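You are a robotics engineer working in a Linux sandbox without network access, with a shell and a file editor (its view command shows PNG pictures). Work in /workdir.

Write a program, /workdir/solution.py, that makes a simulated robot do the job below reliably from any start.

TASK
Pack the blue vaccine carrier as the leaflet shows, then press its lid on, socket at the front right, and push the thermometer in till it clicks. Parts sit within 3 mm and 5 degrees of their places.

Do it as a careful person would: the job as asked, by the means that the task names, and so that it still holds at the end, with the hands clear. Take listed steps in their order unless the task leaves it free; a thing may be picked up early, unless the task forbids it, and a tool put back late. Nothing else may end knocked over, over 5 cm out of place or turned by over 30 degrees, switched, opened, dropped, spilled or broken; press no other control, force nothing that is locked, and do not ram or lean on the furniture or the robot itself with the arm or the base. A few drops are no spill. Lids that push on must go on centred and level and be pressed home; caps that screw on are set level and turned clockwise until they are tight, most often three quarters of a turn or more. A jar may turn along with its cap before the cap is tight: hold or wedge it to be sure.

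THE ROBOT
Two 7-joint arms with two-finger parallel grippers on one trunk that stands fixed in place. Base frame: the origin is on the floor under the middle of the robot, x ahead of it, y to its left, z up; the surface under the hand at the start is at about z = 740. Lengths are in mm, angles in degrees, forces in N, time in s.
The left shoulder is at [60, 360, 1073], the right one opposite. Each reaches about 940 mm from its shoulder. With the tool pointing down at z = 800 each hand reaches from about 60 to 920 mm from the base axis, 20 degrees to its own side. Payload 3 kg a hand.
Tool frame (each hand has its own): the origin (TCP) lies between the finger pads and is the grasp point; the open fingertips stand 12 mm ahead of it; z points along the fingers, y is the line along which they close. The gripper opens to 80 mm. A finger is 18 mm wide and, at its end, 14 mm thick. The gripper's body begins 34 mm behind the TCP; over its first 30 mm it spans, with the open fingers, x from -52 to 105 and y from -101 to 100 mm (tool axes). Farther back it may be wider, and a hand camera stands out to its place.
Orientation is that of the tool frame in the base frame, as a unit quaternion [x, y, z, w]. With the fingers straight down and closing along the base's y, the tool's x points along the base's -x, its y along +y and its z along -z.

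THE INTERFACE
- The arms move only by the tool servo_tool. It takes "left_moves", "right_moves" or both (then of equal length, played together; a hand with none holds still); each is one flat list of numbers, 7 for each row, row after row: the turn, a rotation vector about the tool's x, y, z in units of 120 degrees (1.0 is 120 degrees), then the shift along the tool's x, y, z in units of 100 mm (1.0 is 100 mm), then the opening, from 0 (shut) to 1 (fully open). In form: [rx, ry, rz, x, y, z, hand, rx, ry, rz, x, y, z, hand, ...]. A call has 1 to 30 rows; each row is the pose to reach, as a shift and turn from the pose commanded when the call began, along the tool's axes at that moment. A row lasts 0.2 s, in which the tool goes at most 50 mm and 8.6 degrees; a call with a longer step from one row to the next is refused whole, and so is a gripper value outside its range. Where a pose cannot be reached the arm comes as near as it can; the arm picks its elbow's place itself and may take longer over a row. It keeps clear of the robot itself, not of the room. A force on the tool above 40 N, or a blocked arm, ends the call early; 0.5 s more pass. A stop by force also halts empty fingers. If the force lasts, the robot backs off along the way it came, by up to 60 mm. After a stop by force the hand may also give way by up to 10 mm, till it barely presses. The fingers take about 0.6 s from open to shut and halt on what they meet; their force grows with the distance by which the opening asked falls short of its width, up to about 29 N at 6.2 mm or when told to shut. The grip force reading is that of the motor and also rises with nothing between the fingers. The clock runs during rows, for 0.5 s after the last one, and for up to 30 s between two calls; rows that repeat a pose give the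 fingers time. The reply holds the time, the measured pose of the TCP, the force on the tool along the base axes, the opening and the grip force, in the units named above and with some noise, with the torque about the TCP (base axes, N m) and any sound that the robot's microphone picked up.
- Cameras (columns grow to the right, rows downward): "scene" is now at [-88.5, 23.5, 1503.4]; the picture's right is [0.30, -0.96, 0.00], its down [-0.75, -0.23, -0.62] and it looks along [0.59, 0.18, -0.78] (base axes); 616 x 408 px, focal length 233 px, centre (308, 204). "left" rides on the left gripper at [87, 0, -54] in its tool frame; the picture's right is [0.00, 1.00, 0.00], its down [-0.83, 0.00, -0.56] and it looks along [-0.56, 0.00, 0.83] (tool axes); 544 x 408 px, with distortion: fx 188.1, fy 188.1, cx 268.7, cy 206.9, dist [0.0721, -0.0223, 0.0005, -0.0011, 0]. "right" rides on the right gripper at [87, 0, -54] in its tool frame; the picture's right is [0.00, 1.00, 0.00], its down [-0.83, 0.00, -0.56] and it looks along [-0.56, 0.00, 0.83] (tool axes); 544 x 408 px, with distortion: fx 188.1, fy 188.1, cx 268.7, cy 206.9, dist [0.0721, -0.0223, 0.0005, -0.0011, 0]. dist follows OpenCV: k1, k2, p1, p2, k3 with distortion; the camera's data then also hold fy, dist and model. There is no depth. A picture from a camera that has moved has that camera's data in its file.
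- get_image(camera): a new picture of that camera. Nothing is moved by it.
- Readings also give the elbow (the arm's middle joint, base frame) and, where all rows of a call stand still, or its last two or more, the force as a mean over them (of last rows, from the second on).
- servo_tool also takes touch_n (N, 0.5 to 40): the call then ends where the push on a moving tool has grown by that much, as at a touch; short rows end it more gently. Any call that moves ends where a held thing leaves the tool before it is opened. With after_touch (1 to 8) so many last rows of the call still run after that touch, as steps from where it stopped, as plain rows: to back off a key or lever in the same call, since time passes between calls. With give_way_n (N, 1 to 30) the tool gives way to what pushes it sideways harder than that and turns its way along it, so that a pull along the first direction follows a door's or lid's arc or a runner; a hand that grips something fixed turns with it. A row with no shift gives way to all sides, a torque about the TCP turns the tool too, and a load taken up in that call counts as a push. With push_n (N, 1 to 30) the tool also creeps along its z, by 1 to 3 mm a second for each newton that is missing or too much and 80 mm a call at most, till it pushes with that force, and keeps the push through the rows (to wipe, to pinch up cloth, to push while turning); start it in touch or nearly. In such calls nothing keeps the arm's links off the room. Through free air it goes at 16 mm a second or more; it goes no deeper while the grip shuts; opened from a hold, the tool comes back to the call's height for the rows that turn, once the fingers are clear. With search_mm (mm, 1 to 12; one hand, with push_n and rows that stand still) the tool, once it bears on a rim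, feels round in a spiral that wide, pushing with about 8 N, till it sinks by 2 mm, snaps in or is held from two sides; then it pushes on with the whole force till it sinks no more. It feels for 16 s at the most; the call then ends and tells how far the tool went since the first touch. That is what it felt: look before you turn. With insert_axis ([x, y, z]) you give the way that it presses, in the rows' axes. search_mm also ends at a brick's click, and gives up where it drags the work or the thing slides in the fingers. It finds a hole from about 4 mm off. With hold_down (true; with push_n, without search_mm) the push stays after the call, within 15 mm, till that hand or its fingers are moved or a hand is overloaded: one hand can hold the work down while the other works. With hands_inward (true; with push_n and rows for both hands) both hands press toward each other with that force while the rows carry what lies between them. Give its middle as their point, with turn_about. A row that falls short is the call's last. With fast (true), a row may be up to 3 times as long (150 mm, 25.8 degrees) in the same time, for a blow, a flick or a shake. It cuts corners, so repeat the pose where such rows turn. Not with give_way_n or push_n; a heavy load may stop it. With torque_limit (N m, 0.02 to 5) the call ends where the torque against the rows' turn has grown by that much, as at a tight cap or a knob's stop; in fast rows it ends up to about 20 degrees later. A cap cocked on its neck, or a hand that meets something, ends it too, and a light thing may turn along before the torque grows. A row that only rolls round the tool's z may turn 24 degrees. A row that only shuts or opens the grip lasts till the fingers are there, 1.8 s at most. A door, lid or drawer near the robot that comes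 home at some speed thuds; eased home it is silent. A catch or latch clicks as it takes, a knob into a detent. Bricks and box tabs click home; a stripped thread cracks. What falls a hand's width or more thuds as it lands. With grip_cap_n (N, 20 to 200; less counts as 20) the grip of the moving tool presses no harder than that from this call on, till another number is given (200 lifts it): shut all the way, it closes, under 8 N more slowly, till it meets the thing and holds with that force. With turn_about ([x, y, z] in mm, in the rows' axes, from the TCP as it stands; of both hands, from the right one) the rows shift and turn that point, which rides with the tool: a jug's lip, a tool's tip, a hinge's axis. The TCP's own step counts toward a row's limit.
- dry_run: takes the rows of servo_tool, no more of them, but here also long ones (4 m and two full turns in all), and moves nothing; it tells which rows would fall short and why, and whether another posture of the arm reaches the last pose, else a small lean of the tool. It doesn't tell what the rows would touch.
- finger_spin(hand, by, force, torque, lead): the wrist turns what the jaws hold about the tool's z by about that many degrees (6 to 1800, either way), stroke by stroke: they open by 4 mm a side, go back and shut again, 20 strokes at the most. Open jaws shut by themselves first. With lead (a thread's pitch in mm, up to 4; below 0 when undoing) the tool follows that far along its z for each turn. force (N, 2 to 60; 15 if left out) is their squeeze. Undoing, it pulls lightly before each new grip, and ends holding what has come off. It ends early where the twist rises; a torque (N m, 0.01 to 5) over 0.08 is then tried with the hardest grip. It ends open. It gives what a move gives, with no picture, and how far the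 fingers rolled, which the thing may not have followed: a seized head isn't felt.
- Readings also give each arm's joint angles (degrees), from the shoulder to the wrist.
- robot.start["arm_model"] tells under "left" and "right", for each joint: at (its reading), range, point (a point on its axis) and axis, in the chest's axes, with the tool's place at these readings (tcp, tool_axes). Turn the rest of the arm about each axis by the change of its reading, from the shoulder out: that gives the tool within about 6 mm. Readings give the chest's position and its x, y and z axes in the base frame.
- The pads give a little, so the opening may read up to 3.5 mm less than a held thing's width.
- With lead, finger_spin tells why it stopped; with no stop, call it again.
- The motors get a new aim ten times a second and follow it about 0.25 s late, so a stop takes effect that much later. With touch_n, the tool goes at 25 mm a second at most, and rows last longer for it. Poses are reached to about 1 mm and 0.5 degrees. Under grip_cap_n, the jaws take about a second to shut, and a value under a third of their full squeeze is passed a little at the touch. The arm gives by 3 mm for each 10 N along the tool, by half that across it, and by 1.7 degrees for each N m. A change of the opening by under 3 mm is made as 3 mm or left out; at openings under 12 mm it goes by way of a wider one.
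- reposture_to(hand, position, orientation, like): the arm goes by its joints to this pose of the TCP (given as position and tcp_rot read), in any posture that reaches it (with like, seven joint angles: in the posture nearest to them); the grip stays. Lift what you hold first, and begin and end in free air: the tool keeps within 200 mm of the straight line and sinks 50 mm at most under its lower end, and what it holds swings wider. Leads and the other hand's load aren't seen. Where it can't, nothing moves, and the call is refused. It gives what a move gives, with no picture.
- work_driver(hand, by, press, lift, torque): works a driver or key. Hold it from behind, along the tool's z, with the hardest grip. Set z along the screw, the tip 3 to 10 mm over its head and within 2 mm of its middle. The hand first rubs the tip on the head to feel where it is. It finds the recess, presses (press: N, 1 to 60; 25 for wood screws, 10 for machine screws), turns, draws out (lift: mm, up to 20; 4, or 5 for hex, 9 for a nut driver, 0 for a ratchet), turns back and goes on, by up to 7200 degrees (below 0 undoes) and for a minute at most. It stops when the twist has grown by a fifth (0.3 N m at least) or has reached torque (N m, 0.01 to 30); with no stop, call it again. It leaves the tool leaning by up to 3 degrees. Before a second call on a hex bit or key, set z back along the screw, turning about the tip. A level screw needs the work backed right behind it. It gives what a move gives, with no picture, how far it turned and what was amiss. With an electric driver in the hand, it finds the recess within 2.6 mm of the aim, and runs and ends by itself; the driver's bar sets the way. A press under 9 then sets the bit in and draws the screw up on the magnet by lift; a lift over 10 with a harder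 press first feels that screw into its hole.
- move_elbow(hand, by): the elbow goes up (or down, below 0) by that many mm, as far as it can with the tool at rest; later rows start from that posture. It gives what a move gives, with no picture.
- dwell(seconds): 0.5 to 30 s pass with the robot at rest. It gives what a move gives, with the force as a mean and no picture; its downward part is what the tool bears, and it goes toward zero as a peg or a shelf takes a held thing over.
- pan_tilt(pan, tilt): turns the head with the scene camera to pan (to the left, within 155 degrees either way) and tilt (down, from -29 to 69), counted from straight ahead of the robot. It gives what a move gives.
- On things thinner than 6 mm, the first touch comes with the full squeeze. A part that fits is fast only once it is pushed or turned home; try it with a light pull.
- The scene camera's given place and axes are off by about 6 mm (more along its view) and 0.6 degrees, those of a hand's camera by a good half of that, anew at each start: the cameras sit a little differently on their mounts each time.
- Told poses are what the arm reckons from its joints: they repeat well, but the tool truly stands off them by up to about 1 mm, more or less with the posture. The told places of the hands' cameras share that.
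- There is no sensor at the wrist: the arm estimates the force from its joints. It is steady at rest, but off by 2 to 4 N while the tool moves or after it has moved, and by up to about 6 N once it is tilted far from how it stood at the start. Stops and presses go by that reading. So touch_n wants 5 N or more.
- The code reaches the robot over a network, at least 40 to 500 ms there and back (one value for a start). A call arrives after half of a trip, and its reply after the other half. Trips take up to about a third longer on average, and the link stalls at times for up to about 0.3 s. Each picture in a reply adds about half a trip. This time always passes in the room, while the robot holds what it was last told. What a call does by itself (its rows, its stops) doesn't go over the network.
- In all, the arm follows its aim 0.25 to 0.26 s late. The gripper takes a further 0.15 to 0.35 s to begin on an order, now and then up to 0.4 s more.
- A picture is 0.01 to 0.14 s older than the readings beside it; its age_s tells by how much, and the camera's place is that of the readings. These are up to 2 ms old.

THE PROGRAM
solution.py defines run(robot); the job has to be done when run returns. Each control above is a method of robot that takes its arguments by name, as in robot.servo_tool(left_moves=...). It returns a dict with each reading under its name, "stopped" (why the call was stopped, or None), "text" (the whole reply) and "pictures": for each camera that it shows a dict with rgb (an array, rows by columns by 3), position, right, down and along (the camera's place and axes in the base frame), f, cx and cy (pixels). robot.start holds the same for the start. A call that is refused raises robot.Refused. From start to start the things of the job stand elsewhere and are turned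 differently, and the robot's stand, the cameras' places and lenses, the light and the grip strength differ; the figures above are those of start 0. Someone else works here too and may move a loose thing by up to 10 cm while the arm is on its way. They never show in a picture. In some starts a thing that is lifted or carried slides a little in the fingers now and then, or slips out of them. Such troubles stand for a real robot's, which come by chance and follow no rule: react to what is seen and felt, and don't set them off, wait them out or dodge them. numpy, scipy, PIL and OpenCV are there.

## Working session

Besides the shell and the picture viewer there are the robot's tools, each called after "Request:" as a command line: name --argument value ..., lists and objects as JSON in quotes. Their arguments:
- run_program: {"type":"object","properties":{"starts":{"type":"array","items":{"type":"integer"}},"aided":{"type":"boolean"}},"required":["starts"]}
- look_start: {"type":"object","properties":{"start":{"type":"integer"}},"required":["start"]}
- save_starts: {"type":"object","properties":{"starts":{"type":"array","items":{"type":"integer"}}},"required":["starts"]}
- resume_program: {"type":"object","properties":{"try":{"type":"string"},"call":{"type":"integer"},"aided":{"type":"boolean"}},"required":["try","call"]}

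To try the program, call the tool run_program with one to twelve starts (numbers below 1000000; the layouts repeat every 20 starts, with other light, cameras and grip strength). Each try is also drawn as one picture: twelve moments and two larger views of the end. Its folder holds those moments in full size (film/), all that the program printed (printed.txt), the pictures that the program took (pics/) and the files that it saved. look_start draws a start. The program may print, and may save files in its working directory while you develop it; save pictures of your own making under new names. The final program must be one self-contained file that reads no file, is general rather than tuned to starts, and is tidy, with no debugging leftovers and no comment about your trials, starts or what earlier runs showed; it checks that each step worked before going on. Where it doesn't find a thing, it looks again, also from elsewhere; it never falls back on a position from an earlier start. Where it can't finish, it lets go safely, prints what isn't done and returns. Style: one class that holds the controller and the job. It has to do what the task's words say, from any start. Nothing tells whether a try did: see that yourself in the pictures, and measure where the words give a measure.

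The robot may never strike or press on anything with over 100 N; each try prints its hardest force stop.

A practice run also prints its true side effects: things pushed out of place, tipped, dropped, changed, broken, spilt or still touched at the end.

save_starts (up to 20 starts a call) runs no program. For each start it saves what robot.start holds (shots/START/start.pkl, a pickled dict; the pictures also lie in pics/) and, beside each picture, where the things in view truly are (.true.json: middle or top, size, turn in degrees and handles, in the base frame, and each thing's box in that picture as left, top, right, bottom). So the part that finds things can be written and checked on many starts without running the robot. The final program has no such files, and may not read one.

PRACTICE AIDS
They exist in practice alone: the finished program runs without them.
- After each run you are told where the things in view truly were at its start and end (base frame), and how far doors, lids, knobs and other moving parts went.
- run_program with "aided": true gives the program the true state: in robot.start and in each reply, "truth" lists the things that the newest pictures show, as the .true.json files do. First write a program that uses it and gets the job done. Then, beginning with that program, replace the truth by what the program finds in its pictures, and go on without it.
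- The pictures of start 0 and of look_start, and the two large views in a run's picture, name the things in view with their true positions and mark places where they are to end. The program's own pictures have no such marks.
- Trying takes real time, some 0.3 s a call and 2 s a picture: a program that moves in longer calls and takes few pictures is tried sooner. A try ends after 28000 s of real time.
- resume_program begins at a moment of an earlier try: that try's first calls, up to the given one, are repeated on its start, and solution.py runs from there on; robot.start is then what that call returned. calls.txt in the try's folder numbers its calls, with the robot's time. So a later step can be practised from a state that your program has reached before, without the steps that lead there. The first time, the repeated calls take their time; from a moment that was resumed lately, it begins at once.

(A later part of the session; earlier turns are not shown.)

```bash
cd /workdir && ls && wc -l src/* && cat src/e_job.py
```

```text
__pycache__
aided1.py
aided2.py
build.py
cal.pkl
calib.py
core0.py
dev.py
e1.py
e2.py
ev.sh
exp.py
geo.py
mont.py
mounts.pkl
o1.txt
o2.txt
pics
plan_test.py
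runs
shots
show.py
solution.py
src
start0
t1.py
t10.py
t11.py
t12.py
t13.py
t14.py
t15.py
t16.py
t17.py
t18.py
t2.py
t20.py
t21.py
t22.py
t23.py
t24.py
t25.py
t26.py
t27.py
t28.py
t29.py
t3.py
t30.py
t31.py
t32.py
t33.py
t34.py
t35.py
t36.py
t37.py
t38.py
t39.py
t4.py
t5.py
t6.py
t7.py
t8.py
t9.py
tools_show.py
tune.py
vt.py
  102 src/a_geometry.py
   45 src/b_models.py
  288 src/c_vision.py
   35 src/d_hand.py
  636 src/e_job.py
   50 src/z_dev.py
 1156 total
# ---------------------------------------------------------------- the job

NAMES = {'pack': 'ice pack', 'rack': 'vial rack', 'vial': 'vial', 'foam': 'foam pad', 'lid': 'lid', 'dial': 'thermometer'}
SIDES = {'left': 1, 'right': -1}
OTHER = {'left': 'right', 'right': 'left'}
PRESSED = ('lid', 'dial')
USUAL_HAND = {'pack': 'left', 'lid': 'left', 'rack': 'right', 'vial': 'right', 'foam': 'right', 'dial': 'right'}

# Places in the carrier's frame (x away from the robot), as the leaflet shows them.
PLACES = {'pack': [upright(rot('z', yaw) @ (65.2, 0, 19.5), yaw) for yaw in (0, 90, 180, 270)],
          'rack': [upright((0, 0, 19.5))], 'vial': [upright((*cup, 24.5)) for cup in CUPS],
          'foam': [upright((0, 0, 108))], 'lid': [upright((0, 0, 125))], 'dial': [upright((*SOCKET, 160.5))]}

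# Height of the pads' middle over the foot, width between the pads, opening to come down with.
GRIPS = {'pack': (81, 20, 44), 'rack': (79, 18, 44), 'vial': (55, 21, 40), 'foam': (25, 24, 50),
         'lid': (53, 16, 44), 'dial': (23, 46, 66)}
# How far above its seat a thing's foot enters the narrowest part of its way.
GATES = {'pack': 40, 'rack': 40, 'vial': 0, 'foam': 34, 'lid': 22, 'dial': 24}
PITCHES = {'vial': (0,), 'lid': (0,), 'dial': (0, -10, -20, -30, -41, 10, 20, 30)}

# How far a held thing may have slid, along and about the tool's axes.
SLIDES = {'pack': (1.5, 0.5, 2, 1, 1.5, 4), 'rack': (1.5, 0.5, 2, 1, 2, 4), 'vial': (0.7, 0.4, 0.5, 0.4, 0.8, 0),
          'foam': (0.7, 0, 1, 0, 0.5, 0), 'lid': (1.5, 0.4, 1.5, 0.5, 1, 0.7), 'dial': (1.2, 0.3, 1.2, 1, 2, 0)}

# How well a thing's outlines have to fit for it to count as seen in its place.
PLAINLY_IN = {'pack': 0.2, 'rack': 0.25, 'vial': 0.42, 'foam': 0.42, 'dial': 0.25}

# Pairs of points to look at, in the carrier's frame, when searching the table.
LOOKOUTS = [('left', ((-120, 270), (10, 350))), ('right', ((-80, -290), (70, -370))),
            ('left', ((-190, 400), (70, 230))), ('right', ((-170, -410), (130, -250))),
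            ('left', ((-210, 110), (-180, -20))), ('right', ((-210, -160), (-180, -30)))]

SAFE_HEIGHT, RIM = 985.0, TABLE + 137


class Packer:
    """Finds the things with the hand cameras and packs the carrier, one checked step after another."""

    def __init__(self, robot):
        self.robot, self.state = robot, robot.start
        self.aim = {hand: self.measured(hand) for hand in SIDES}
        self.opening = dict.fromkeys(SIDES, 80.0)
        self.shoulder = {hand: np.add(self.state['arm_model'][hand]['point'][0], self.state['chest position'])
                         for hand in SIDES}
        self.camera = {hand: frame(apply(inv(self.aim[hand]), self.state['pictures'][hand]['position']), CAMERA[:3, :3])
                       for hand in SIDES}
        self.mount = {hand: np.eye(4) for hand in SIDES}
        self.carrier = None
        self.loose = {kind: [] for kind in NAMES}
        self.packed = {kind: [] for kind in NAMES}
        self.free_spots = []
        self.searches = 0

    def note(self, *words):
        pass

    # ------------------------------------------------------------ moving the arms

    def measured(self, hand):
        return frame(self.state[hand + '_position'], Rotation.from_quat(self.state[hand + '_tcp_rot']).as_matrix())

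    def wrist_yaw(self, hand, pose):
        """The tool's yaw, unwrapped within the wrist's range, and how far it is from that range's middle."""
        middle = heading(pose[:3, 3] - self.shoulder[hand]) - 45 * SIDES[hand]
        off = wrap(yaw_of(pose[:3, :3] @ DOWN) - middle)
        return middle + off, abs(off)

    def strain(self, hand, pose):
        """0 for a comfortable pose, more near the arm's limits, infinite beyond them."""
        along = pose[:3, 2]
        wrist = pose[:3, 3] - 207 * along - self.shoulder[hand]
        outward = wrist - (wrist @ along) * along
        stretch, twist = norm(wrist - 88 * outward / norm(outward)), self.wrist_yaw(hand, pose)[1]
        if not 198 < stretch < 702 or twist > 150:
            return np.inf
        crossing = max(0, 350 - norm((pose[:3, 3] - self.shoulder[OTHER[hand]])[:2]))
        return (max(0, stretch - 670) + 3 * max(0, 228 - stretch) + max(0, twist - 110) + crossing) / 10

    def between(self, hand, start, end, step, turn):
        """Poses along a straight line that eases in and out, turning the way that the wrist can."""
        yaws = np.array([self.wrist_yaw(hand, pose)[0] for pose in (start, end)])
        leans = np.array([turn_of(rot('z', -yaw) @ pose[:3, :3] @ DOWN) for yaw, pose in zip(yaws, (start, end))])
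        shift, swing, lean = end[:3, 3] - start[:3, 3], yaws[1] - yaws[0], leans[1] - leans[0]
        count = int(1.3 * max(norm(shift) / step, (abs(swing) + norm(lean)) / turn)) + 1
        shares = np.arange(1, count + 1) / count
        return [frame(start[:3, 3] + k * shift, rot('z', yaws[0] + k * swing) @ spin(leans[0] + k * lean) @ DOWN)
                for k in shares - 0.3 * np.sin(2 * np.pi * shares) / (2 * np.pi)]

    def route(self, hand, stops, step, turn):
        return [pose for start, end in zip([self.aim[hand], *stops], stops)
                for pose in self.between(hand, start, end, step, turn)]

    def rows(self, hand, poses):
        changes = [inv(self.aim[hand]) @ pose for pose in poses]
        return {hand + '_moves': [float(value) for change in changes for value in
                                  (*turn_of(change) / 120, *change[:3, 3] / 100, self.opening[hand] / 80)]}

    def play(self, hand, poses, **options):
        """Run through the poses; False if the arm stopped or fell short."""
        while poses:
            count = 1
            while count < min(30, len(poses)) and norm(turn_of(inv(self.aim[hand]) @ poses[count])) < 160:
                count += 1
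            self.state = self.robot.servo_tool(**self.rows(hand, poses[:count]), **options)
            self.aim[hand], poses = poses[count - 1], poses[count:]
            actual = self.measured(hand)
            miss = inv(self.aim[hand]) @ actual
            if self.state['stopped'] or norm(miss[:3, 3]) > 5 or norm(turn_of(miss)) > 2:
                self.aim[hand] = actual if norm(turn_of(miss)) > 1 else frame(actual[:3, 3], self.aim[hand][:3, :3])
                return False
        return True

    def go(self, hand, *stops, step=48, **options):
        return self.play(hand, self.route(hand, stops, step, 8) + [stops[-1]], **options)

    def travel(self, hand, end, height=SAFE_HEIGHT, step=48):
        """Up, over and down."""
        stops = [at_height(pose, height) for pose in (self.aim[hand], end) if pose[2, 3] < height - 1]
        return self.go(hand, *stops, end, step=step)

    def rise(self, hand, height=SAFE_HEIGHT):
        if self.aim[hand][2, 3] < height - 1:
            self.go(hand, at_height(self.aim[hand], height), step=25)

    def jaws(self, hand, opening):
        self.opening[hand] = opening
        self.play(hand, [self.aim[hand]] * 3)
        return self.state[hand + '_gripper_width']

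    def reachable(self, hand, *stops):
        return 'fall short' not in self.robot.dry_run(**self.rows(hand, self.route(hand, stops, 500, 90)))['text']

    def straighten(self, hand):
        """Bring an arm whose elbow has swung far round back to its plain posture."""
        joints = self.state[hand + '_joint angles']
        if abs(joints[2]) < 55:
            return
        self.rise(hand, 1060)
        pose, side = self.aim[hand], SIDES[hand]
        bearing = heading(pose[:3, 3] - self.shoulder[hand])
        like = (-side * bearing, 0, 0, joints[3], 0, joints[5], side * (self.wrist_yaw(hand, pose)[0] - bearing))
        try:
            self.state = self.robot.reposture_to(
                hand=hand, position=pose[:3, 3].tolist(), like=[float(angle) for angle in like],
                orientation=Rotation.from_matrix(pose[:3, :3]).as_quat().tolist())
            self.aim[hand] = self.measured(hand)
        except self.robot.Refused:
            self.note('reposture refused')

    def park(self, hand):
        """Take a hand out of the other one's way; False if it does not get there."""
        middle = 160 if self.carrier is None else self.carrier[1, 3]
        pose = tool((430, middle + 420, 1060) if hand == 'left' else (380, -680, 1060), -60 * SIDES[hand])
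        for attempt in range(4):
            way = pose[:3, 3] - self.aim[hand][:3, 3]
            if norm(way) < 120:
                return True
            self.opening[hand] = 80
            self.rise(hand)
            if norm(way) > 400 or attempt:
                self.go(hand, frame(0.5 * way * (1, 1, 0)) @ self.aim[hand])
            self.travel(hand, pose, 1030)
            self.straighten(hand)
        return False

    def make_way_for(self, hand):
        if not self.park(OTHER[hand]):
            raise RuntimeError(f'the {OTHER[hand]} arm does not get out of the way')

    # ------------------------------------------------------------ looking

    def snap(self, hand):
        picture = self.robot.get_image(camera=hand)['pictures'][hand]
        view = make_view(picture, self.mount[hand], self.state[hand + '_gripper_width'])
        view.tcp = view.told @ inv(self.camera[hand])
        miss = inv(self.aim[hand]) @ view.tcp
        share = 1.0 if norm(miss[:3, 3]) > 1.5 else 0.4
        self.aim[hand] = self.aim[hand] @ nudge(share * np.r_[miss[:3, 3], turn_of(miss)])
        return view

    def look(self, hand, target, yaw, lean, distance, lowest=945.0):
        """A view of a point, from as near as the arm comes to the given direction (lean from straight down)."""
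        pose = tool((0, 0, 0), yaw, lean - 34)
        eye = pose @ CAMERA
        pose[:3, 3] = target - distance * eye[:3, 2] - eye[:3, 3]
        pose[2, 3] = max(pose[2, 3], lowest)
        outward = (pose[:3, 3] - self.shoulder[hand]) * (1, 1, 0)
        for _ in range(20):
            if self.strain(hand, pose) > 1.5:
                eye = frame(10 * np.sign(450 - norm(outward)) * outward / norm(outward)) @ pose @ CAMERA
                sight = apply(inv(eye), target)
                pose = eye @ frame(axes=spin(np.degrees(np.cross((0, 0, 1), sight / norm(sight))))) @ inv(CAMERA)
                pose[2, 3] = max(pose[2, 3], lowest)
        self.opening[hand] = 80
        self.travel(hand, pose, min(pose[2, 3], SAFE_HEIGHT))
        return self.snap(hand)

    def things(self, without=None):
        known = [(kind, pose) for kind in NAMES for pose in self.loose[kind] if pose is not without]
        known += [(kind, self.carrier @ pose) for kind in NAMES for pose in self.packed[kind]]
        return [('carrier', self.carrier)] + known

    def find_carrier(self, hand):
        """Search for the carrier from one place after another."""
        self.make_way_for(hand)
        for x, y in ((520, 170), (620, 60), (440, 270), (440, 40), (650, 260)):
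            view = self.look(hand, (x, y, RIM), 0, 15, 260, 1060)
            for pose, _ in search([view], 'carrier', (280, 880, -200, 500), (), RESTS['carrier'])[:2]:
                quality = fit([view], 'carrier', pose, (4, 4, 5, 1, 1, 2), reaches=(6, 3, 2, 2))[1]
                self.note('carrier?', quality, pose[:2, 3])
                if quality > 0.42:
                    self.carrier = upright((*pose[:2, 3], TABLE), wrap(yaw_of(pose), 90))
                    return True
        return False

    def calibrate_camera(self, hand):
        self.make_way_for(hand)
        target = self.carrier[:3, 3] + (0, 0, 120)
        bearing = heading(target - self.shoulder[hand])
        views = [self.look(hand, target, bearing - SIDES[hand] * turn, lean, distance) for turn, lean, distance in
                 ((-55, 15, 210), (0, 5, 170), (0, 38, 230), (55, 15, 210), (100, 30, 210))]
        mount, pose = calibrate(views, fit(views, 'carrier', self.carrier, (5, 5, 0, 0, 0, 2))[0])
        quality = fit(views, 'carrier', pose, (1, 1, 0, 0, 0, 0.5), reaches=(2, 2))[1]
        self.note('calibrated', hand, quality, mount[:3, 3], turn_of(mount))
        if quality > 0.45:
            self.mount[hand], self.carrier = mount, pose
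        self.straighten(hand)
        return quality > 0.45

    def follow_carrier(self, view, cover=()):
        """Renew the carrier's pose from a view of it; once the lid is on, from the lid."""
        kind, place = ('lid', self.packed['lid'][0]) if self.packed['lid'] else ('carrier', np.eye(4))
        inside = [thing for thing in self.things()[1:] if thing[0] != kind] + list(cover)
        guess = at_height(self.carrier, TABLE) @ place
        pose, quality = refit(view, kind, guess, (4, 4, 0.3, 0, 0, 1.5), inside)
        self.note('follow', kind, quality, (pose - self.carrier @ place)[:3, 3])
        if quality < 0.33:
            x, y = guess[:2, 3]
            found = search([view], kind, (x - 270, x + 270, y - 270, y + 270), cover, [(0, guess[2, 3])])
            if not found or found[0][1] < 0.4:
                return False
            pose = upright(found[0][0][:3, 3], yaw_of(guess) + wrap(yaw_of(found[0][0]) - yaw_of(guess), PERIOD[kind]))
        self.carrier = pose @ inv(place)
        return True

    def follow_rack(self, view, cover):
        """Refine the carrier's pose by the rack in it, so that the places for the vials lie on the cups."""
        place = PLACES['rack'][0]
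        others = [thing for thing in self.things() if thing[0] != 'rack'] + cover
        pose, quality = fit([view], 'rack', at_height(self.carrier, TABLE) @ place, (1, 1, 0, 0, 0, 1), others,
                            reaches=(4, 2.5, 2, 2), stress=0)
        self.note('cups', 'rack', quality, pose, (pose - self.carrier @ place)[:3, 3])
        if quality > 0.3:
            self.carrier = pose @ inv(place)

    def look_into_carrier(self, hand, yaw=None):
        """A view of the carrier from above in which it was found again, or None."""
        yaw = self.wrist_yaw(hand, self.aim[hand])[0] if yaw is None else yaw
        top = 165 if self.packed['lid'] else 120
        for turn, distance in ((0, 190), (35, 260), (-35, 300)):
            facing = heading(self.carrier[:3, 3] - self.shoulder[hand]) + turn if turn else yaw
            view = self.look(hand, self.carrier[:3, 3] + (0, 0, top), facing, 10, distance, 975)
            if self.follow_carrier(view):
                return view
< truncated lines 340-415 >
... mouth, *thing, 4.0)[0] for thing in things)
                    rated[key] = effort, drop
                effort, drop = rated[key]
                if effort == np.inf or drop > {'vial': 26, 'pack': 16, 'rack': 16}.get(kind, 0):
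                    continue
                first, second = self.wrist_yaw(hand, pick)[0], self.wrist_yaw(hand, put)[0]
                cost = (strain + effort + drop / 4 + tilt_of(put @ frame(axes=DOWN)) / 12 + abs(first - second) / 90
                        + (abs(first) + abs(second)) / 240 + 3 * (hand != USUAL_HAND[kind]))
                plans.append(SimpleNamespace(cost=cost, kind=kind, hand=hand, pose=pose, held=held, goal=put @ held,
                                             drop=drop, place=None))
        return sorted(plans, key=lambda plan: plan.cost)

    def first_reachable(self, plans):
        for plan in sorted(plans, key=lambda plan: plan.cost)[:24]:
            self.make_way_for(plan.hand)
            pick, put = plan.pose @ inv(plan.held), raised(plan.goal, plan.drop) @ inv(plan.held)
            height = self.carry_height(plan)
            if self.reachable(plan.hand, at_height(pick, SAFE_HEIGHT), pick, at_height(pick, height),
                              at_height(put, height), put):
                return plan
            self.note('not reachable', plan.hand)
        return None

    def choose(self, kind):
        """A plan straight into the carrier or, if no arm reaches both ends, to a free spot that is on the way."""
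        goals = [self.carrier @ place for place in self.open_places(kind)]
        direct = [plan for pose in self.loose[kind] for plan in self.plans(kind, pose, goals, self.things(pose))[:6]]
        plan = self.first_reachable(direct)
        if plan:
            plan.place = inv(self.carrier) @ plan.goal
            return plan
        for pose, spot in product(self.loose[kind], self.free_spots):
            things = self.things(pose)
            rest = frame((*spot, pose[2, 3]), pose[:3, :3])
            if headroom(height_map(things, 12), apply(rest, np.vstack(SOLIDS[kind]))) > -5:
                onward = [plan for plan in self.plans(kind, pose, [rest], things)[:6]
                          if self.plans(kind, plan.goal, goals, things)]
                plan = self.first_reachable(onward)
                if plan:
                    return plan
        return None

    def carry_height(self, plan):
        """Where the tool is when the foot of what it holds clears the carrier and all that is on it."""
        put = plan.goal @ inv(plan.held)
        return max((TABLE + 200 if self.packed['lid'] else RIM + 15) + put[2, 3] - plan.goal[2, 3], RIM + 75)

    # ------------------------------------------------------------ taking and placing

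    def take(self, plan):
        """Grip a thing; False if it is not where it was last seen."""
        hand, kind = plan.hand, plan.kind
        height, width, opening = GRIPS[kind]
        others, grasp = self.things(plan.pose), inv(plan.held)
        self.opening[hand] = 80
        if not self.travel(hand, raised(plan.pose @ grasp, 70)):
            return False
        above = self.snap(hand)
        pose, quality = fit([above], kind, plan.pose, (4, 4, 1, 0, 0, 3 * (PERIOD[kind] > 1 or tilt_of(plan.pose) > 10)), others)
        self.note('above', kind, quality, pose)
        if quality < 0.42 or norm((pose - plan.pose)[:3, 3]) > 10:
            return False
        self.opening[hand] = opening
        self.go(hand, raised(pose @ grasp, 25))
        self.go(hand, pose @ grasp, step=6, touch_n=8)
        close = self.snap(hand)
        pose, _ = fit([above, close], kind, pose, (2, 2, 2, 1, 1, 2 * (PERIOD[kind] > 1 or tilt_of(pose) > 10)), others, reaches=(3, 2.5, 2, 2))
        level = min((TABLE, TRAY), key=lambda z: abs(z - pose[2, 3]))
        if kind != 'dial' and abs(level - pose[2, 3]) < 2.5 and tilt_of(pose) < 1.5:
            pose = upright((*pose[:2, 3], level), yaw_of(pose))
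            pose, _ = fit([above, close], kind, pose, (2, 2, 0, 0, 0, 2 * (PERIOD[kind] > 1)), others, reaches=(3, 2, 2))
        quality = fit([close], kind, pose, (1, 1, 1, 0, 0, 1), others, reaches=(2, 2))[1]
        miss = apply(inv(close.tcp) @ pose, (0, 0, height)) - (0, 0, 3)
        self.note('close', kind, quality, pose, miss)
        if quality < 0.25 or norm(miss) > 6:
            return False
        if norm(miss) > 1.5:
            self.go(hand, frame((pose @ grasp)[:3, 3], self.aim[hand][:3, :3]), step=3, touch_n=8)
        gripped = self.jaws(hand, 0)
        held = inv(self.measured(hand)) @ pose
        held = frame(axes=rot('x', np.degrees(np.arctan(held[1, 2] / held[2, 2])))) @ held
        held[1, 3] -= apply(held, (0, 0, height))[1]
        self.note('gripped', gripped)
        if not (0.3 if kind == 'foam' else 0.8) * width < gripped < width + 3:
            self.jaws(hand, opening)
            return False
        plan.held = held
        self.loose[kind] = [other for other in self.loose[kind] if other is not plan.pose]
        plan.pose = pose
        return True

    def holds(self, plan):
        width = GRIPS[plan.kind][1]
        return 0.3 * width < self.state[plan.hand + '_gripper_width'] < width + 3 \
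            and 'left the tool' not in (self.state['stopped'] or '')

    def see_held(self, plan, view):
        """Renew how the thing sits in the fingers; gives its pose as seen. The foam is squeezed out of shape."""
        pivot = view.tcp
        if plan.kind == 'foam':
            pivot = pivot @ np.diag([1, min(1.0, (self.state[plan.hand + '_gripper_width'] + 1.1) / 24), 1, 1])
        pose, quality = refit(view, plan.kind, pivot @ plan.held, SLIDES[plan.kind], [('carrier', self.carrier)], pivot)
        before = plan.held
        if quality > 0.2:
            plan.held = inv(pivot) @ pose
        self.note('held', plan.kind, quality, view.tcp @ plan.held, (plan.held - before)[:3, 3], turn_of(plan.held @ inv(before)))
        return pose

    def align(self, plan):
        """See how the thing sits in the fingers and where the carrier is; the tool's pose for the goal, or None."""
        view = self.snap(plan.hand)
        cover = [(plan.kind, self.see_held(plan, view))]
        if plan.place is not None:
            if plan.kind != 'lid' and view.tcp[2, 3] > RIM and not self.follow_carrier(view, cover):
                return None
            if plan.kind == 'vial':
                self.follow_rack(view, cover)
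            plan.goal = self.carrier @ plan.place
        goal = plan.goal
        if PERIOD[plan.kind] == 1 and tilt_of(goal) < 10:
            goal = upright(goal[:3, 3], yaw_of(self.aim[plan.hand] @ plan.held))
        return raised(goal, plan.drop) @ inv(plan.held)

    def settle(self, plan):
        """Shift the hand sideways till the foot of what it holds stands right over the goal."""
        for _ in range(4):
            miss = (plan.goal - self.measured(plan.hand) @ plan.held)[:3, 3] * (1, 1, 0)
            self.note('settle', miss)
            if norm(miss) < 0.4:
                return
            self.play(plan.hand, [frame(0.8 * miss) @ self.aim[plan.hand]] * 2)

    def lower(self, plan):
        """Bring the held thing down to its goal; False if it met something on the way."""
        hand, kind = plan.hand, plan.kind
        for _ in range(4):
            before = plan.held
            put = self.align(plan)
            if put is None or not self.go(hand, at_height(put, self.aim[hand][2, 3]), step=20):
                return False
            if norm((plan.held - before)[:3, 3]) < 2 and norm(turn_of(plan.held @ inv(before))) < 1.5:
                break
        if not self.go(hand, raised(put, max(0, GATES[kind] - plan.drop)), step=6, touch_n=7):
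            self.note('met', self.measured(hand)[2, 3] - put[2, 3], self.state['stopped'])
            return plan.place is None and self.measured(hand)[2, 3] - put[2, 3] < 4 and self.holds(plan)
        if plan.place is not None:
            self.settle(plan)
            if kind == 'vial':
                self.align(plan)
                self.settle(plan)
                return self.holds(plan)
        put = at_height(self.aim[hand], put[2, 3])
        if kind in PRESSED and plan.place is not None:
            return self.press(plan, put)
        self.go(hand, put, step=4, touch_n=7)
        short = self.measured(hand)[2, 3] - put[2, 3]
        self.note('lowered', short, self.state['stopped'])
        return short < 4 and self.holds(plan)

    def press(self, plan, put):
        """Set the lid or the thermometer on its seat and push it home."""
        hand = plan.hand
        self.go(hand, raised(put, -2), step=4, touch_n=8)
        short = self.measured(hand)[2, 3] - put[2, 3]
        self.note('touched', short, self.state['stopped'], self.state.get('heard'))
        if not self.holds(plan) or short > (7 if plan.kind == 'lid' else 22):
            return False
        down = (-self.aim[hand][2, :3]).tolist()
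        options = {'search_mm': 5} if plan.kind == 'dial' else {}
        self.play(hand, [self.aim[hand]] * 15, push_n=30, insert_axis=down, **options)
        self.aim[hand] = self.measured(hand)
        short = self.measured(hand)[2, 3] - put[2, 3]
        self.note('pressed', short, self.state['stopped'], self.state.get('heard'), self.state[hand + '_force'])
        return 'snap' in str(self.state.get('heard'))

    def let_go(self, plan):
        self.jaws(plan.hand, GRIPS[plan.kind][1] + 10)
        self.rise(plan.hand, max(RIM + 30, self.aim[plan.hand][2, 3] + 50))

    def carry(self, plan):
        """Lift the held thing out from among its neighbours and bring it over its goal."""
        hand, height = plan.hand, self.carry_height(plan)
        if self.aim[hand][2, 3] < height - 1 and not self.go(hand, at_height(self.aim[hand], height), step=12):
            return False
        return self.go(hand, at_height(plan.goal @ inv(plan.held), height), step=30) and self.holds(plan)

    def deliver(self, plan):
        """Set the held thing down as planned or, if it will not go in, back where it was; False if it got lost."""
        for attempt in range(5):
            if attempt == 3:
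                plan.goal, plan.place, plan.drop = plan.pose, None, 0
            if self.carry(plan) and self.lower(plan):
                return True
            if not self.holds(plan):
                return False
        self.go(plan.hand, at_height(self.aim[plan.hand], TRAY + 15), step=6, touch_n=7)
        return False

    def sits(self, view, kind, place):
        """A thing's pose in the carrier's frame if the view shows it in this place, else None."""
        goal = self.carrier @ place
        pose, quality = refit(view, kind, goal, (2, 2, 1, 0.5, 0.5, 2 * (PERIOD[kind] > 1)), self.things(),
                              stress=0.3 if kind == 'rack' else 0.9)
        miss = inv(goal) @ pose
        self.note('check', kind, quality, pose, miss[:3, 3], turn_of(miss))
        if quality > PLAINLY_IN[kind] and norm(miss[:3, 3]) < 3.5 and norm(turn_of(miss)) < 5:
            return inv(self.carrier) @ pose
        return None

    def take_stock(self, hand, kind):
        """Look into the carrier and count the things of a kind that sit in their places as packed."""
        if kind == 'lid':
            self.packed[kind] = list(PLACES[kind])
            if self.look_into_carrier(hand) is None:
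                self.packed[kind] = []
            return bool(self.packed[kind])
        before = len(self.packed[kind])
        for yaw in (None, heading(self.carrier[:3, 3] - self.shoulder[hand]) - 25 * SIDES[hand]):
            view = self.look_into_carrier(hand, yaw)
            if view is not None:
                poses = [self.sits(view, kind, place) for place in self.open_places(kind)]
                self.packed[kind] += [pose for pose in poses if pose is not None]
            if len(self.packed[kind]) > before:
                return True
        return False

    def move(self, plan):
        """Carry out a plan and see where the thing has ended."""
        hand, kind = plan.hand, plan.kind
        if kind == 'lid':
            self.look_into_carrier(hand, yaw_of(plan.goal @ inv(plan.held) @ frame(axes=DOWN)))
        if not self.take(plan):
            self.note('not taken', self.state['stopped'])
            self.jaws(hand, GRIPS[kind][2])
            self.rise(hand)
            self.find_near(hand, kind, plan.pose)
            return
        delivered = self.deliver(plan)
        left_at = self.aim[hand] @ plan.held
        self.note('let go', delivered, self.state['stopped'])
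        self.let_go(plan)
        if kind in ('rack', 'foam') and not self.at_carrier(plan.pose):
            self.free_spots.append(plan.pose[:2, 3])
        may_sit = self.at_carrier(left_at) and (delivered or kind not in PRESSED)
        if not (may_sit and self.take_stock(hand, kind)):
            self.find_near(hand, kind, left_at)

    def pack(self, kind):
        """Get all things of a kind into their places; False if that does not succeed."""
        for _ in range(6 + 2 * COUNT[kind]):
            if not self.loose[kind]:
                self.find(kind)
            plan = self.choose(kind)
            if plan is None:
                self.loose[kind] = []
                continue
            self.note('plan', kind, plan.hand, plan.cost, plan.drop, plan.place is not None, plan.pose[:3, 3])
            self.move(plan)
            self.straighten(plan.hand)
            if len(self.packed[kind]) == COUNT[kind]:
                return True
        return False

    def get_ready(self):
        for _ in range(3):
            if self.find_carrier('left') and all(self.calibrate_camera(hand) for hand in SIDES):
                return True
        return False

    def work(self):
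        """Do the steps in the leaflet's order, as far as they succeed."""
        if not self.get_ready():
            raise RuntimeError('the carrier is not to be seen')
        for kind in NAMES:
            if kind == 'pack':
                self.find('lid', 'pack')
            elif kind == 'rack':
                self.find('rack', 'vial', 'foam', 'dial')
            elif kind == 'dial' and self.loose[kind]:
                self.find_near(USUAL_HAND[kind], kind, self.loose[kind][0])
            if not self.pack(kind):
                raise RuntimeError(f'the {NAMES[kind]} is not to be found or does not go in')

    def run(self):
        try:
            self.work()
            print('The carrier is packed and shut, and the thermometer is in its socket.')
        except (RuntimeError, self.robot.Refused) as trouble:
            undone = [f'{COUNT[kind] - len(self.packed[kind])} x {name}' for kind, name in NAMES.items()
                      if len(self.packed[kind]) < COUNT[kind]]
            print(f'Stopped, as {trouble}. Not in place: {", ".join(undone)}.')
        for hand in SIDES:
            self.park(hand)


def run(robot):
    Packer(robot).run()
```

```bash
cd /workdir && cat src/a_geometry.py src/b_models.py src/d_hand.py src/z_dev.py build.py
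```

```text
from itertools import product
from types import SimpleNamespace

import cv2
import numpy as np
from numpy.linalg import inv, norm
from scipy.ndimage import gaussian_filter1d, maximum_filter, maximum_filter1d
from scipy.spatial.transform import Rotation


# ---------------------------------------------------------------- poses (4 x 4, mm and degrees)

DOWN = np.diag([-1.0, 1.0, -1.0])


def rot(axis, angle):
    return Rotation.from_euler(axis, angle, degrees=True).as_matrix()


def spin(vector):
    return Rotation.from_rotvec(vector, degrees=True).as_matrix()


def frame(place=(0, 0, 0), axes=np.eye(3)):
    pose = np.eye(4)
    pose[:3, :3], pose[:3, 3] = axes, place
    return pose


def upright(place, yaw=0.0):
    return frame(place, rot('z', yaw))


def tool(place, yaw=0.0, pitch=0.0):
    """Fingers down; a negative pitch lifts the camera's side."""
    return frame(place, rot('z', yaw) @ rot('y', -pitch) @ DOWN)


def nudge(step):
    """The pose for three shifts and a rotation vector."""
    return frame(step[:3], spin(step[3:6]))


def raised(pose, by):
    return frame((0, 0, by)) @ pose


def at_height(pose, z):
    return raised(pose, z - pose[2, 3])


def apply(pose, points):
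    return np.asarray(points, float) @ pose[:3, :3].T + pose[:3, 3]


def wrap(angle, period=360):
    return (angle + period / 2) % period - period / 2


def yaw_of(pose):
    return np.degrees(np.arctan2(pose[1, 0] - pose[0, 1], pose[0, 0] + pose[1, 1]))


def tilt_of(pose):
    return np.degrees(np.arccos(np.clip(pose[2, 2], -1, 1)))


def turn_of(pose):
    return Rotation.from_matrix(pose[:3, :3]).as_rotvec(degrees=True)


def heading(vector):
    return np.degrees(np.arctan2(vector[1], vector[0]))


def block(x0, x1, y0, y1, z0, z1):
    return np.array([[x, y, z] for x in (x0, x1) for y in (y0, y1) for z in (z0, z1)], float)


def drum(radius, z0, z1, x=0.0, y=0.0):
    angles = np.radians(np.arange(0, 360, 10))
    return np.array([[x + radius * np.cos(a), y + radius * np.sin(a), z] for a in angles for z in (z0, z1)])


def square(half, z0, z1):
    return block(-half, half, -half, half, z0, z1)


def all_round(points):
    return [points @ rot('z', angle).T for angle in (0, 90, 180, 270)]


def bevelled(hx, hy, z0, z1, bevel):
    return np.vstack([block(-x, x, -y, y, z0 + z, z1 - z)
                      for x, y, z in ((hx, hy - bevel, bevel), (hx - bevel, hy, bevel), (hx - bevel, hy - bevel, 0))])


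def turned(*rings):
    """A round body from (radius, height) pairs."""
    return np.vstack([drum(radius, z, z)[::2] for radius, z in rings])


# ---------------------------------------------------------------- the things, each with its origin at its foot

TABLE, TRAY = 740.0, 744.0
CUPS = [(x, y) for x in (-26, 26) for y in (-26, 26)]
SOCKET = (-60.0, -60.0)
COUNT = {'carrier': 1, 'lid': 1, 'pack': 4, 'rack': 1, 'vial': 4, 'foam': 1, 'dial': 1}
PERIOD = {'carrier': 90, 'lid': 360, 'pack': 180, 'rack': 90, 'vial': 1, 'foam': 90, 'dial': 1}

# Ways to rest: (tilt, height of the foot).
RESTS = {'carrier': [(0, TABLE)], 'lid': [(0, TRAY)], 'pack': [(0, TRAY)], 'rack': [(0, TRAY)], 'vial': [(0, TRAY)],
         'foam': [(0, TRAY)], 'dial': [(0, TRAY + 1), (41, TRAY + 3)]}

# Convex bodies, for what hides what and for what the hand would meet.
SOLIDS = {
    'carrier': all_round(block(80.5, 92, -92, 92, 0, 137)) + all_round(block(90, 105, -105, 105, 0, 121))
               + all_round(block(50.5, 80, 50.5, 80, 0, 108)) + all_round(block(48, 50, -50, 50, 0, 54)),
    'pack': [block(-13.5, 13.5, -49, 49, 0, 66), drum(10, 66, 86)],
    'rack': [square(46, 0, 4), drum(9, 62, 81), drum(4, 0, 62)] + [drum(16, 0, 24, *cup) for cup in CUPS],
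    'vial': [drum(12, 0, 38), drum(10.7, 38, 54)],
    'foam': [square(78.5, 0, 13.5), drum(12, 0, 32)],
    'lid': [square(105, 0, 32), block(-8, 8, -50, 50, 0, 64), drum(11, 0, 50, *SOCKET)],
    'dial': [drum(23, 17, 29)],
}

# Convex shapes whose outlines show: (corners, colour channel, +1 or -1 if it is higher or lower inside, else 0).
OUTLINES = {
    'carrier': [(np.vstack([square(90.2, 121, 137), square(92.2, 132, 132)]), 'blue', -1),
                (square(104.85, 3.5, 122.3), 'blue', 1), (square(82.9, 137, 137), 'any', 0),
                (square(79.9, 132.5, 132.5), 'any', 0), (square(50.3, 53.5, 53.5), 'any', 0)],
    'pack': [(turned((10.1, 69.6), (10.1, 84.3), (9.6, 85.5)), 'blue', 1),
             (bevelled(13.4, 48.8, 0, 69.6, 3.4), 'any', 0)],
    'rack': [(square(45.55, 2.8, 4.8), 'yellow', 1), (drum(9.2, 63.3, 79.6), 'any', 0)]
            + [(drum(16.2, 24, 24, *cup), 'any', 0) for cup in CUPS],
    'vial': [(drum(10.6, 51, 53.1), 'red', 1), (turned((11.6, 0), (12.35, 2.5), (12.35, 31.5)), 'any', 0)],
    'foam': [(drum(11.9, 14.5, 31.5), 'light', 1), (bevelled(78.5, 78.5, 0, 14, 1), 'any', 0)],
    'lid': [(square(105, 9, 32), 'blue', 1), (block(38.5, 80, -75, 75, 32.2, 32.2), 'blue', -1),
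            (np.vstack([bevelled(7.9, 49.4, 50.3, 63.4, 1.5), block(-5.8, 5.8, -45, 45, 32, 32)]), 'blue', -1),
            (drum(10.75, 34.5, 49.9, *SOCKET), 'blue', -1)],
    'dial': [(drum(22.6, 28.4, 28.4), 'light', 1), (turned((22.4, 15.7), (23, 16.7), (23, 26), (22.4, 28.8)), 'any', 0)],
}

FINGER_SHAPES = [block(-9.5, 9.5, -1, 14, -8, 13),
                 np.vstack([block(-10, 10, 2, 15, -6, -6), block(-12, 12, 8, 30, -36, -36)])]


# ---------------------------------------------------------------- room for the hand

def shell(x0, x1, y0, y1, z0, z1, step=6):
    """Points on the sides and the front of a box in the tool frame."""
    axes = [np.linspace(a, b, int(np.ceil((b - a) / step)) + 1) for a, b in ((x0, x1), (y0, y1), (z0, z1))]
    points = np.stack(np.meshgrid(*axes), -1).reshape(-1, 3)
    return points[np.isin(points[:, 0], (x0, x1)) | np.isin(points[:, 1], (y0, y1)) | (points[:, 2] == z1)]


BODY = np.vstack([shell(-19, 19, -101, 101, -60, -34.5), shell(-32, 32, -103, 103, -130, -60, 10),
                  shell(-54, -30, -17, 17, -92, -46), shell(76, 118, -22, 22, -92, -47),
                  shell(30, 76, -15, 15, -100, -65, 10), shell(-50, 50, -50, 50, -250, -125, 14)])
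FINGER = np.vstack([shell(-9, 9, 0, 14, -6, 12, 4), shell(-10.5, 10.5, 4, 26, -34, -6, 4)])
MAP_CORNER, MAP_SIZE = np.array([0.0, -900.0]), (1400, 1900)


def hand_points(opening):
    finger = FINGER + (0, opening / 2, 0)
    return np.vstack([BODY, finger, finger * (1, -1, 1)])


def height_map(things, margin):
    heights = np.full(MAP_SIZE[::-1], TRAY, np.float32)
    solids = [apply(pose, solid) for kind, pose in things for solid in SOLIDS[kind]]
    for solid in sorted(solids, key=lambda points: points[:, 2].max()):
        footprint = cv2.convexHull(np.round(solid[:, :2] - MAP_CORNER).astype(np.int32))
        cv2.fillConvexPoly(heights, footprint, float(solid[:, 2].max()))
    return cv2.dilate(heights, cv2.getStructuringElement(cv2.MORPH_ELLIPSE, (2 * margin + 1,) * 2))


def headroom(heights, points):
    cells = np.clip(np.round(points[:, :2] - MAP_CORNER).astype(int), 0, np.subtract(MAP_SIZE, 1))
    return float((points[:, 2] - heights[cells[:, 1], cells[:, 0]]).min())




# ---- development wrapper (not in the final program)
import pickle, sys, time
np.set_printoptions(precision=1, suppress=True, linewidth=200)
TNAMES={'insulated carrier':'carrier','ice pack':'pack','vial rack':'rack','vaccine vial':'vial','foam pad':'foam','carrier lid':'lid','dial thermometer':'dial'}
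HALF={'pack':43,'rack':41,'vial':27,'foam':16,'lid':32,'dial':14.5,'carrier':68.5}
class Spy:
    def __init__(s,robot): s.r=robot; s.last=None; s.log=open('log.txt','w'); s.arm=open('arm.txt','w')
    def __getattr__(s,k): return getattr(s.r,k)
    def get_image(s,**kw): s.last=s.r.get_image(**kw); return s.last
    def servo_tool(s,**kw):
        r=s.r.servo_tool(**kw)
        if r.get('heard') or (r['stopped'] and 'changed by as much' not in r['stopped']): print(f"   [{r['clock']:.0f}] EVENT",r.get('heard'),(r['stopped'] or '')[:150],r[('left' if 'left_moves' in kw else 'right')+'_position'],file=s.log,flush=True)
        h='left' if 'left_moves' in kw else 'right'; print(f"{r['clock']:.1f} {h} tcp",np.round(r[h+'_position']),'elbow',np.round(r[h+'_elbow']),'j',np.round(r[h+'_joint angles']),sys._getframe(2).f_code.co_name,sys._getframe(3).f_code.co_name,sys._getframe(4).f_code.co_name,file=s.arm,flush=True)
        return r
    def reposture_to(s,**kw):
        try: r=s.r.reposture_to(**kw)
        except s.r.Refused as e: print('REFUSED',str(e)[:200],file=s.log,flush=True); raise
        h=kw['hand']; print(f"{r['clock']:.1f} {h} tcp",np.round(r[h+'_position']),'elbow',np.round(r[h+'_elbow']),'j',np.round(r[h+'_joint angles']),'REPOSTURE',r['stopped'],file=s.arm,flush=True); return r
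class Dev(Packer):
    n=0
    def snap(s,hand):
        v=super().snap(hand); r=s.robot.last; f=sys._getframe(1); tag=f.f_code.co_name
        if tag=='look': tag=f.f_back.f_code.co_name; tag=f.f_back.f_back.f_code.co_name if tag.startswith('<') else tag
        if 'plan' in f.f_locals: tag=f.f_locals['plan'].kind+'_'+(tag if tag!='take' else 'at' if 'above' in f.f_locals else 'pre')
        p=dict(r['pictures'][hand]); p.update(truth=r.get('truth',[]),tag=tag,hand=hand,tcp=v.tcp,width=s.state[hand+'_gripper_width'],mount=s.mount[hand],carrier=s.carrier,things=s.things() if s.carrier is not None else [])
        if 'plan' in f.f_locals: p['plan']=dict(vars(f.f_locals['plan']))
        p['rgb']=cv2.imencode('.png',p['rgb'])[1]; s.n+=1; pickle.dump(p,open(f'p{s.n:03d}_{tag}.pkl','wb')); return v
    def note(s,*words):
        out=[]; kind=next((w for w in words if isinstance(w,str) and w in HALF),None)
        for w in words:
            if isinstance(w,np.ndarray) and w.shape==(4,4):
                c=apply(w,(0,0,HALF[kind])); ts=[t for t in s.robot.last.get('truth',[]) if TNAMES.get(t['name'])==kind]
                if ts:
                    t=min(ts,key=lambda t:norm(t['centre']-c)); w=f"err{c-t['centre']} yaw {wrap(yaw_of(w)-t['yaw']-90,PERIOD[kind]) if PERIOD[kind]>1 else 0:.1f} tilt {tilt_of(w):.0f}/{t['tilt']}"
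                else: w=f'at{c} tilt {tilt_of(w):.0f}'
            elif isinstance(w,float): w=round(float(w),2)
            elif isinstance(w,str): w=w[:60]
            out.append(str(w).replace('array',''))
        print(f"[{s.state['clock']:.0f}] p{s.n}",*out,file=s.robot.log,flush=True)
    def let_go(s,plan):
        if plan.kind=='vial' and plan.place is not None:
            r=s.robot.get_image(camera=plan.hand); v=[t for t in r.get('truth',[]) if t['name']=='vaccine vial']; k=[t for t in r.get('truth',[]) if t['name']=='vial rack']
            if v and k:
                t=min(v,key=lambda t:norm(np.array(t['centre'])-s.aim[plan.hand][:3,3])); cups=apply(upright(k[0]['centre'],yaw_of(s.carrier)),[(*c,0) for c in CUPS]); c=min(cups,key=lambda c:norm(c[:2]-t['centre'][:2]))
                d=np.array(t['centre'])-c; s.note('RELEASE tool',(d*(1,1,0))@s.aim[plan.hand][:3,:3],'z',t['centre'][2],'tilt',t['tilt'],'tcp z',s.state[plan.hand+'_position'][2],'yaw',round(yaw_of(s.aim[plan.hand]@frame(axes=DOWN))))
        super().let_go(plan)
def run(robot):
    t=time.process_time(); d=Dev(Spy(robot)); d.run(); print('clock',d.state['clock'],'pictures',d.n,'cpu',round(time.process_time()-t))
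import sys,glob
parts=[f for f in sorted(glob.glob('/workdir/src/*.py')) if 'z_dev' not in f]
s=''.join(open(f).read() for f in parts)
if 'final' not in sys.argv: s+=open('/workdir/src/z_dev.py').read()
open('/workdir/solution.py','w').write(s); compile(s,'solution.py','exec'); print(len(s.splitlines()),'lines')
```

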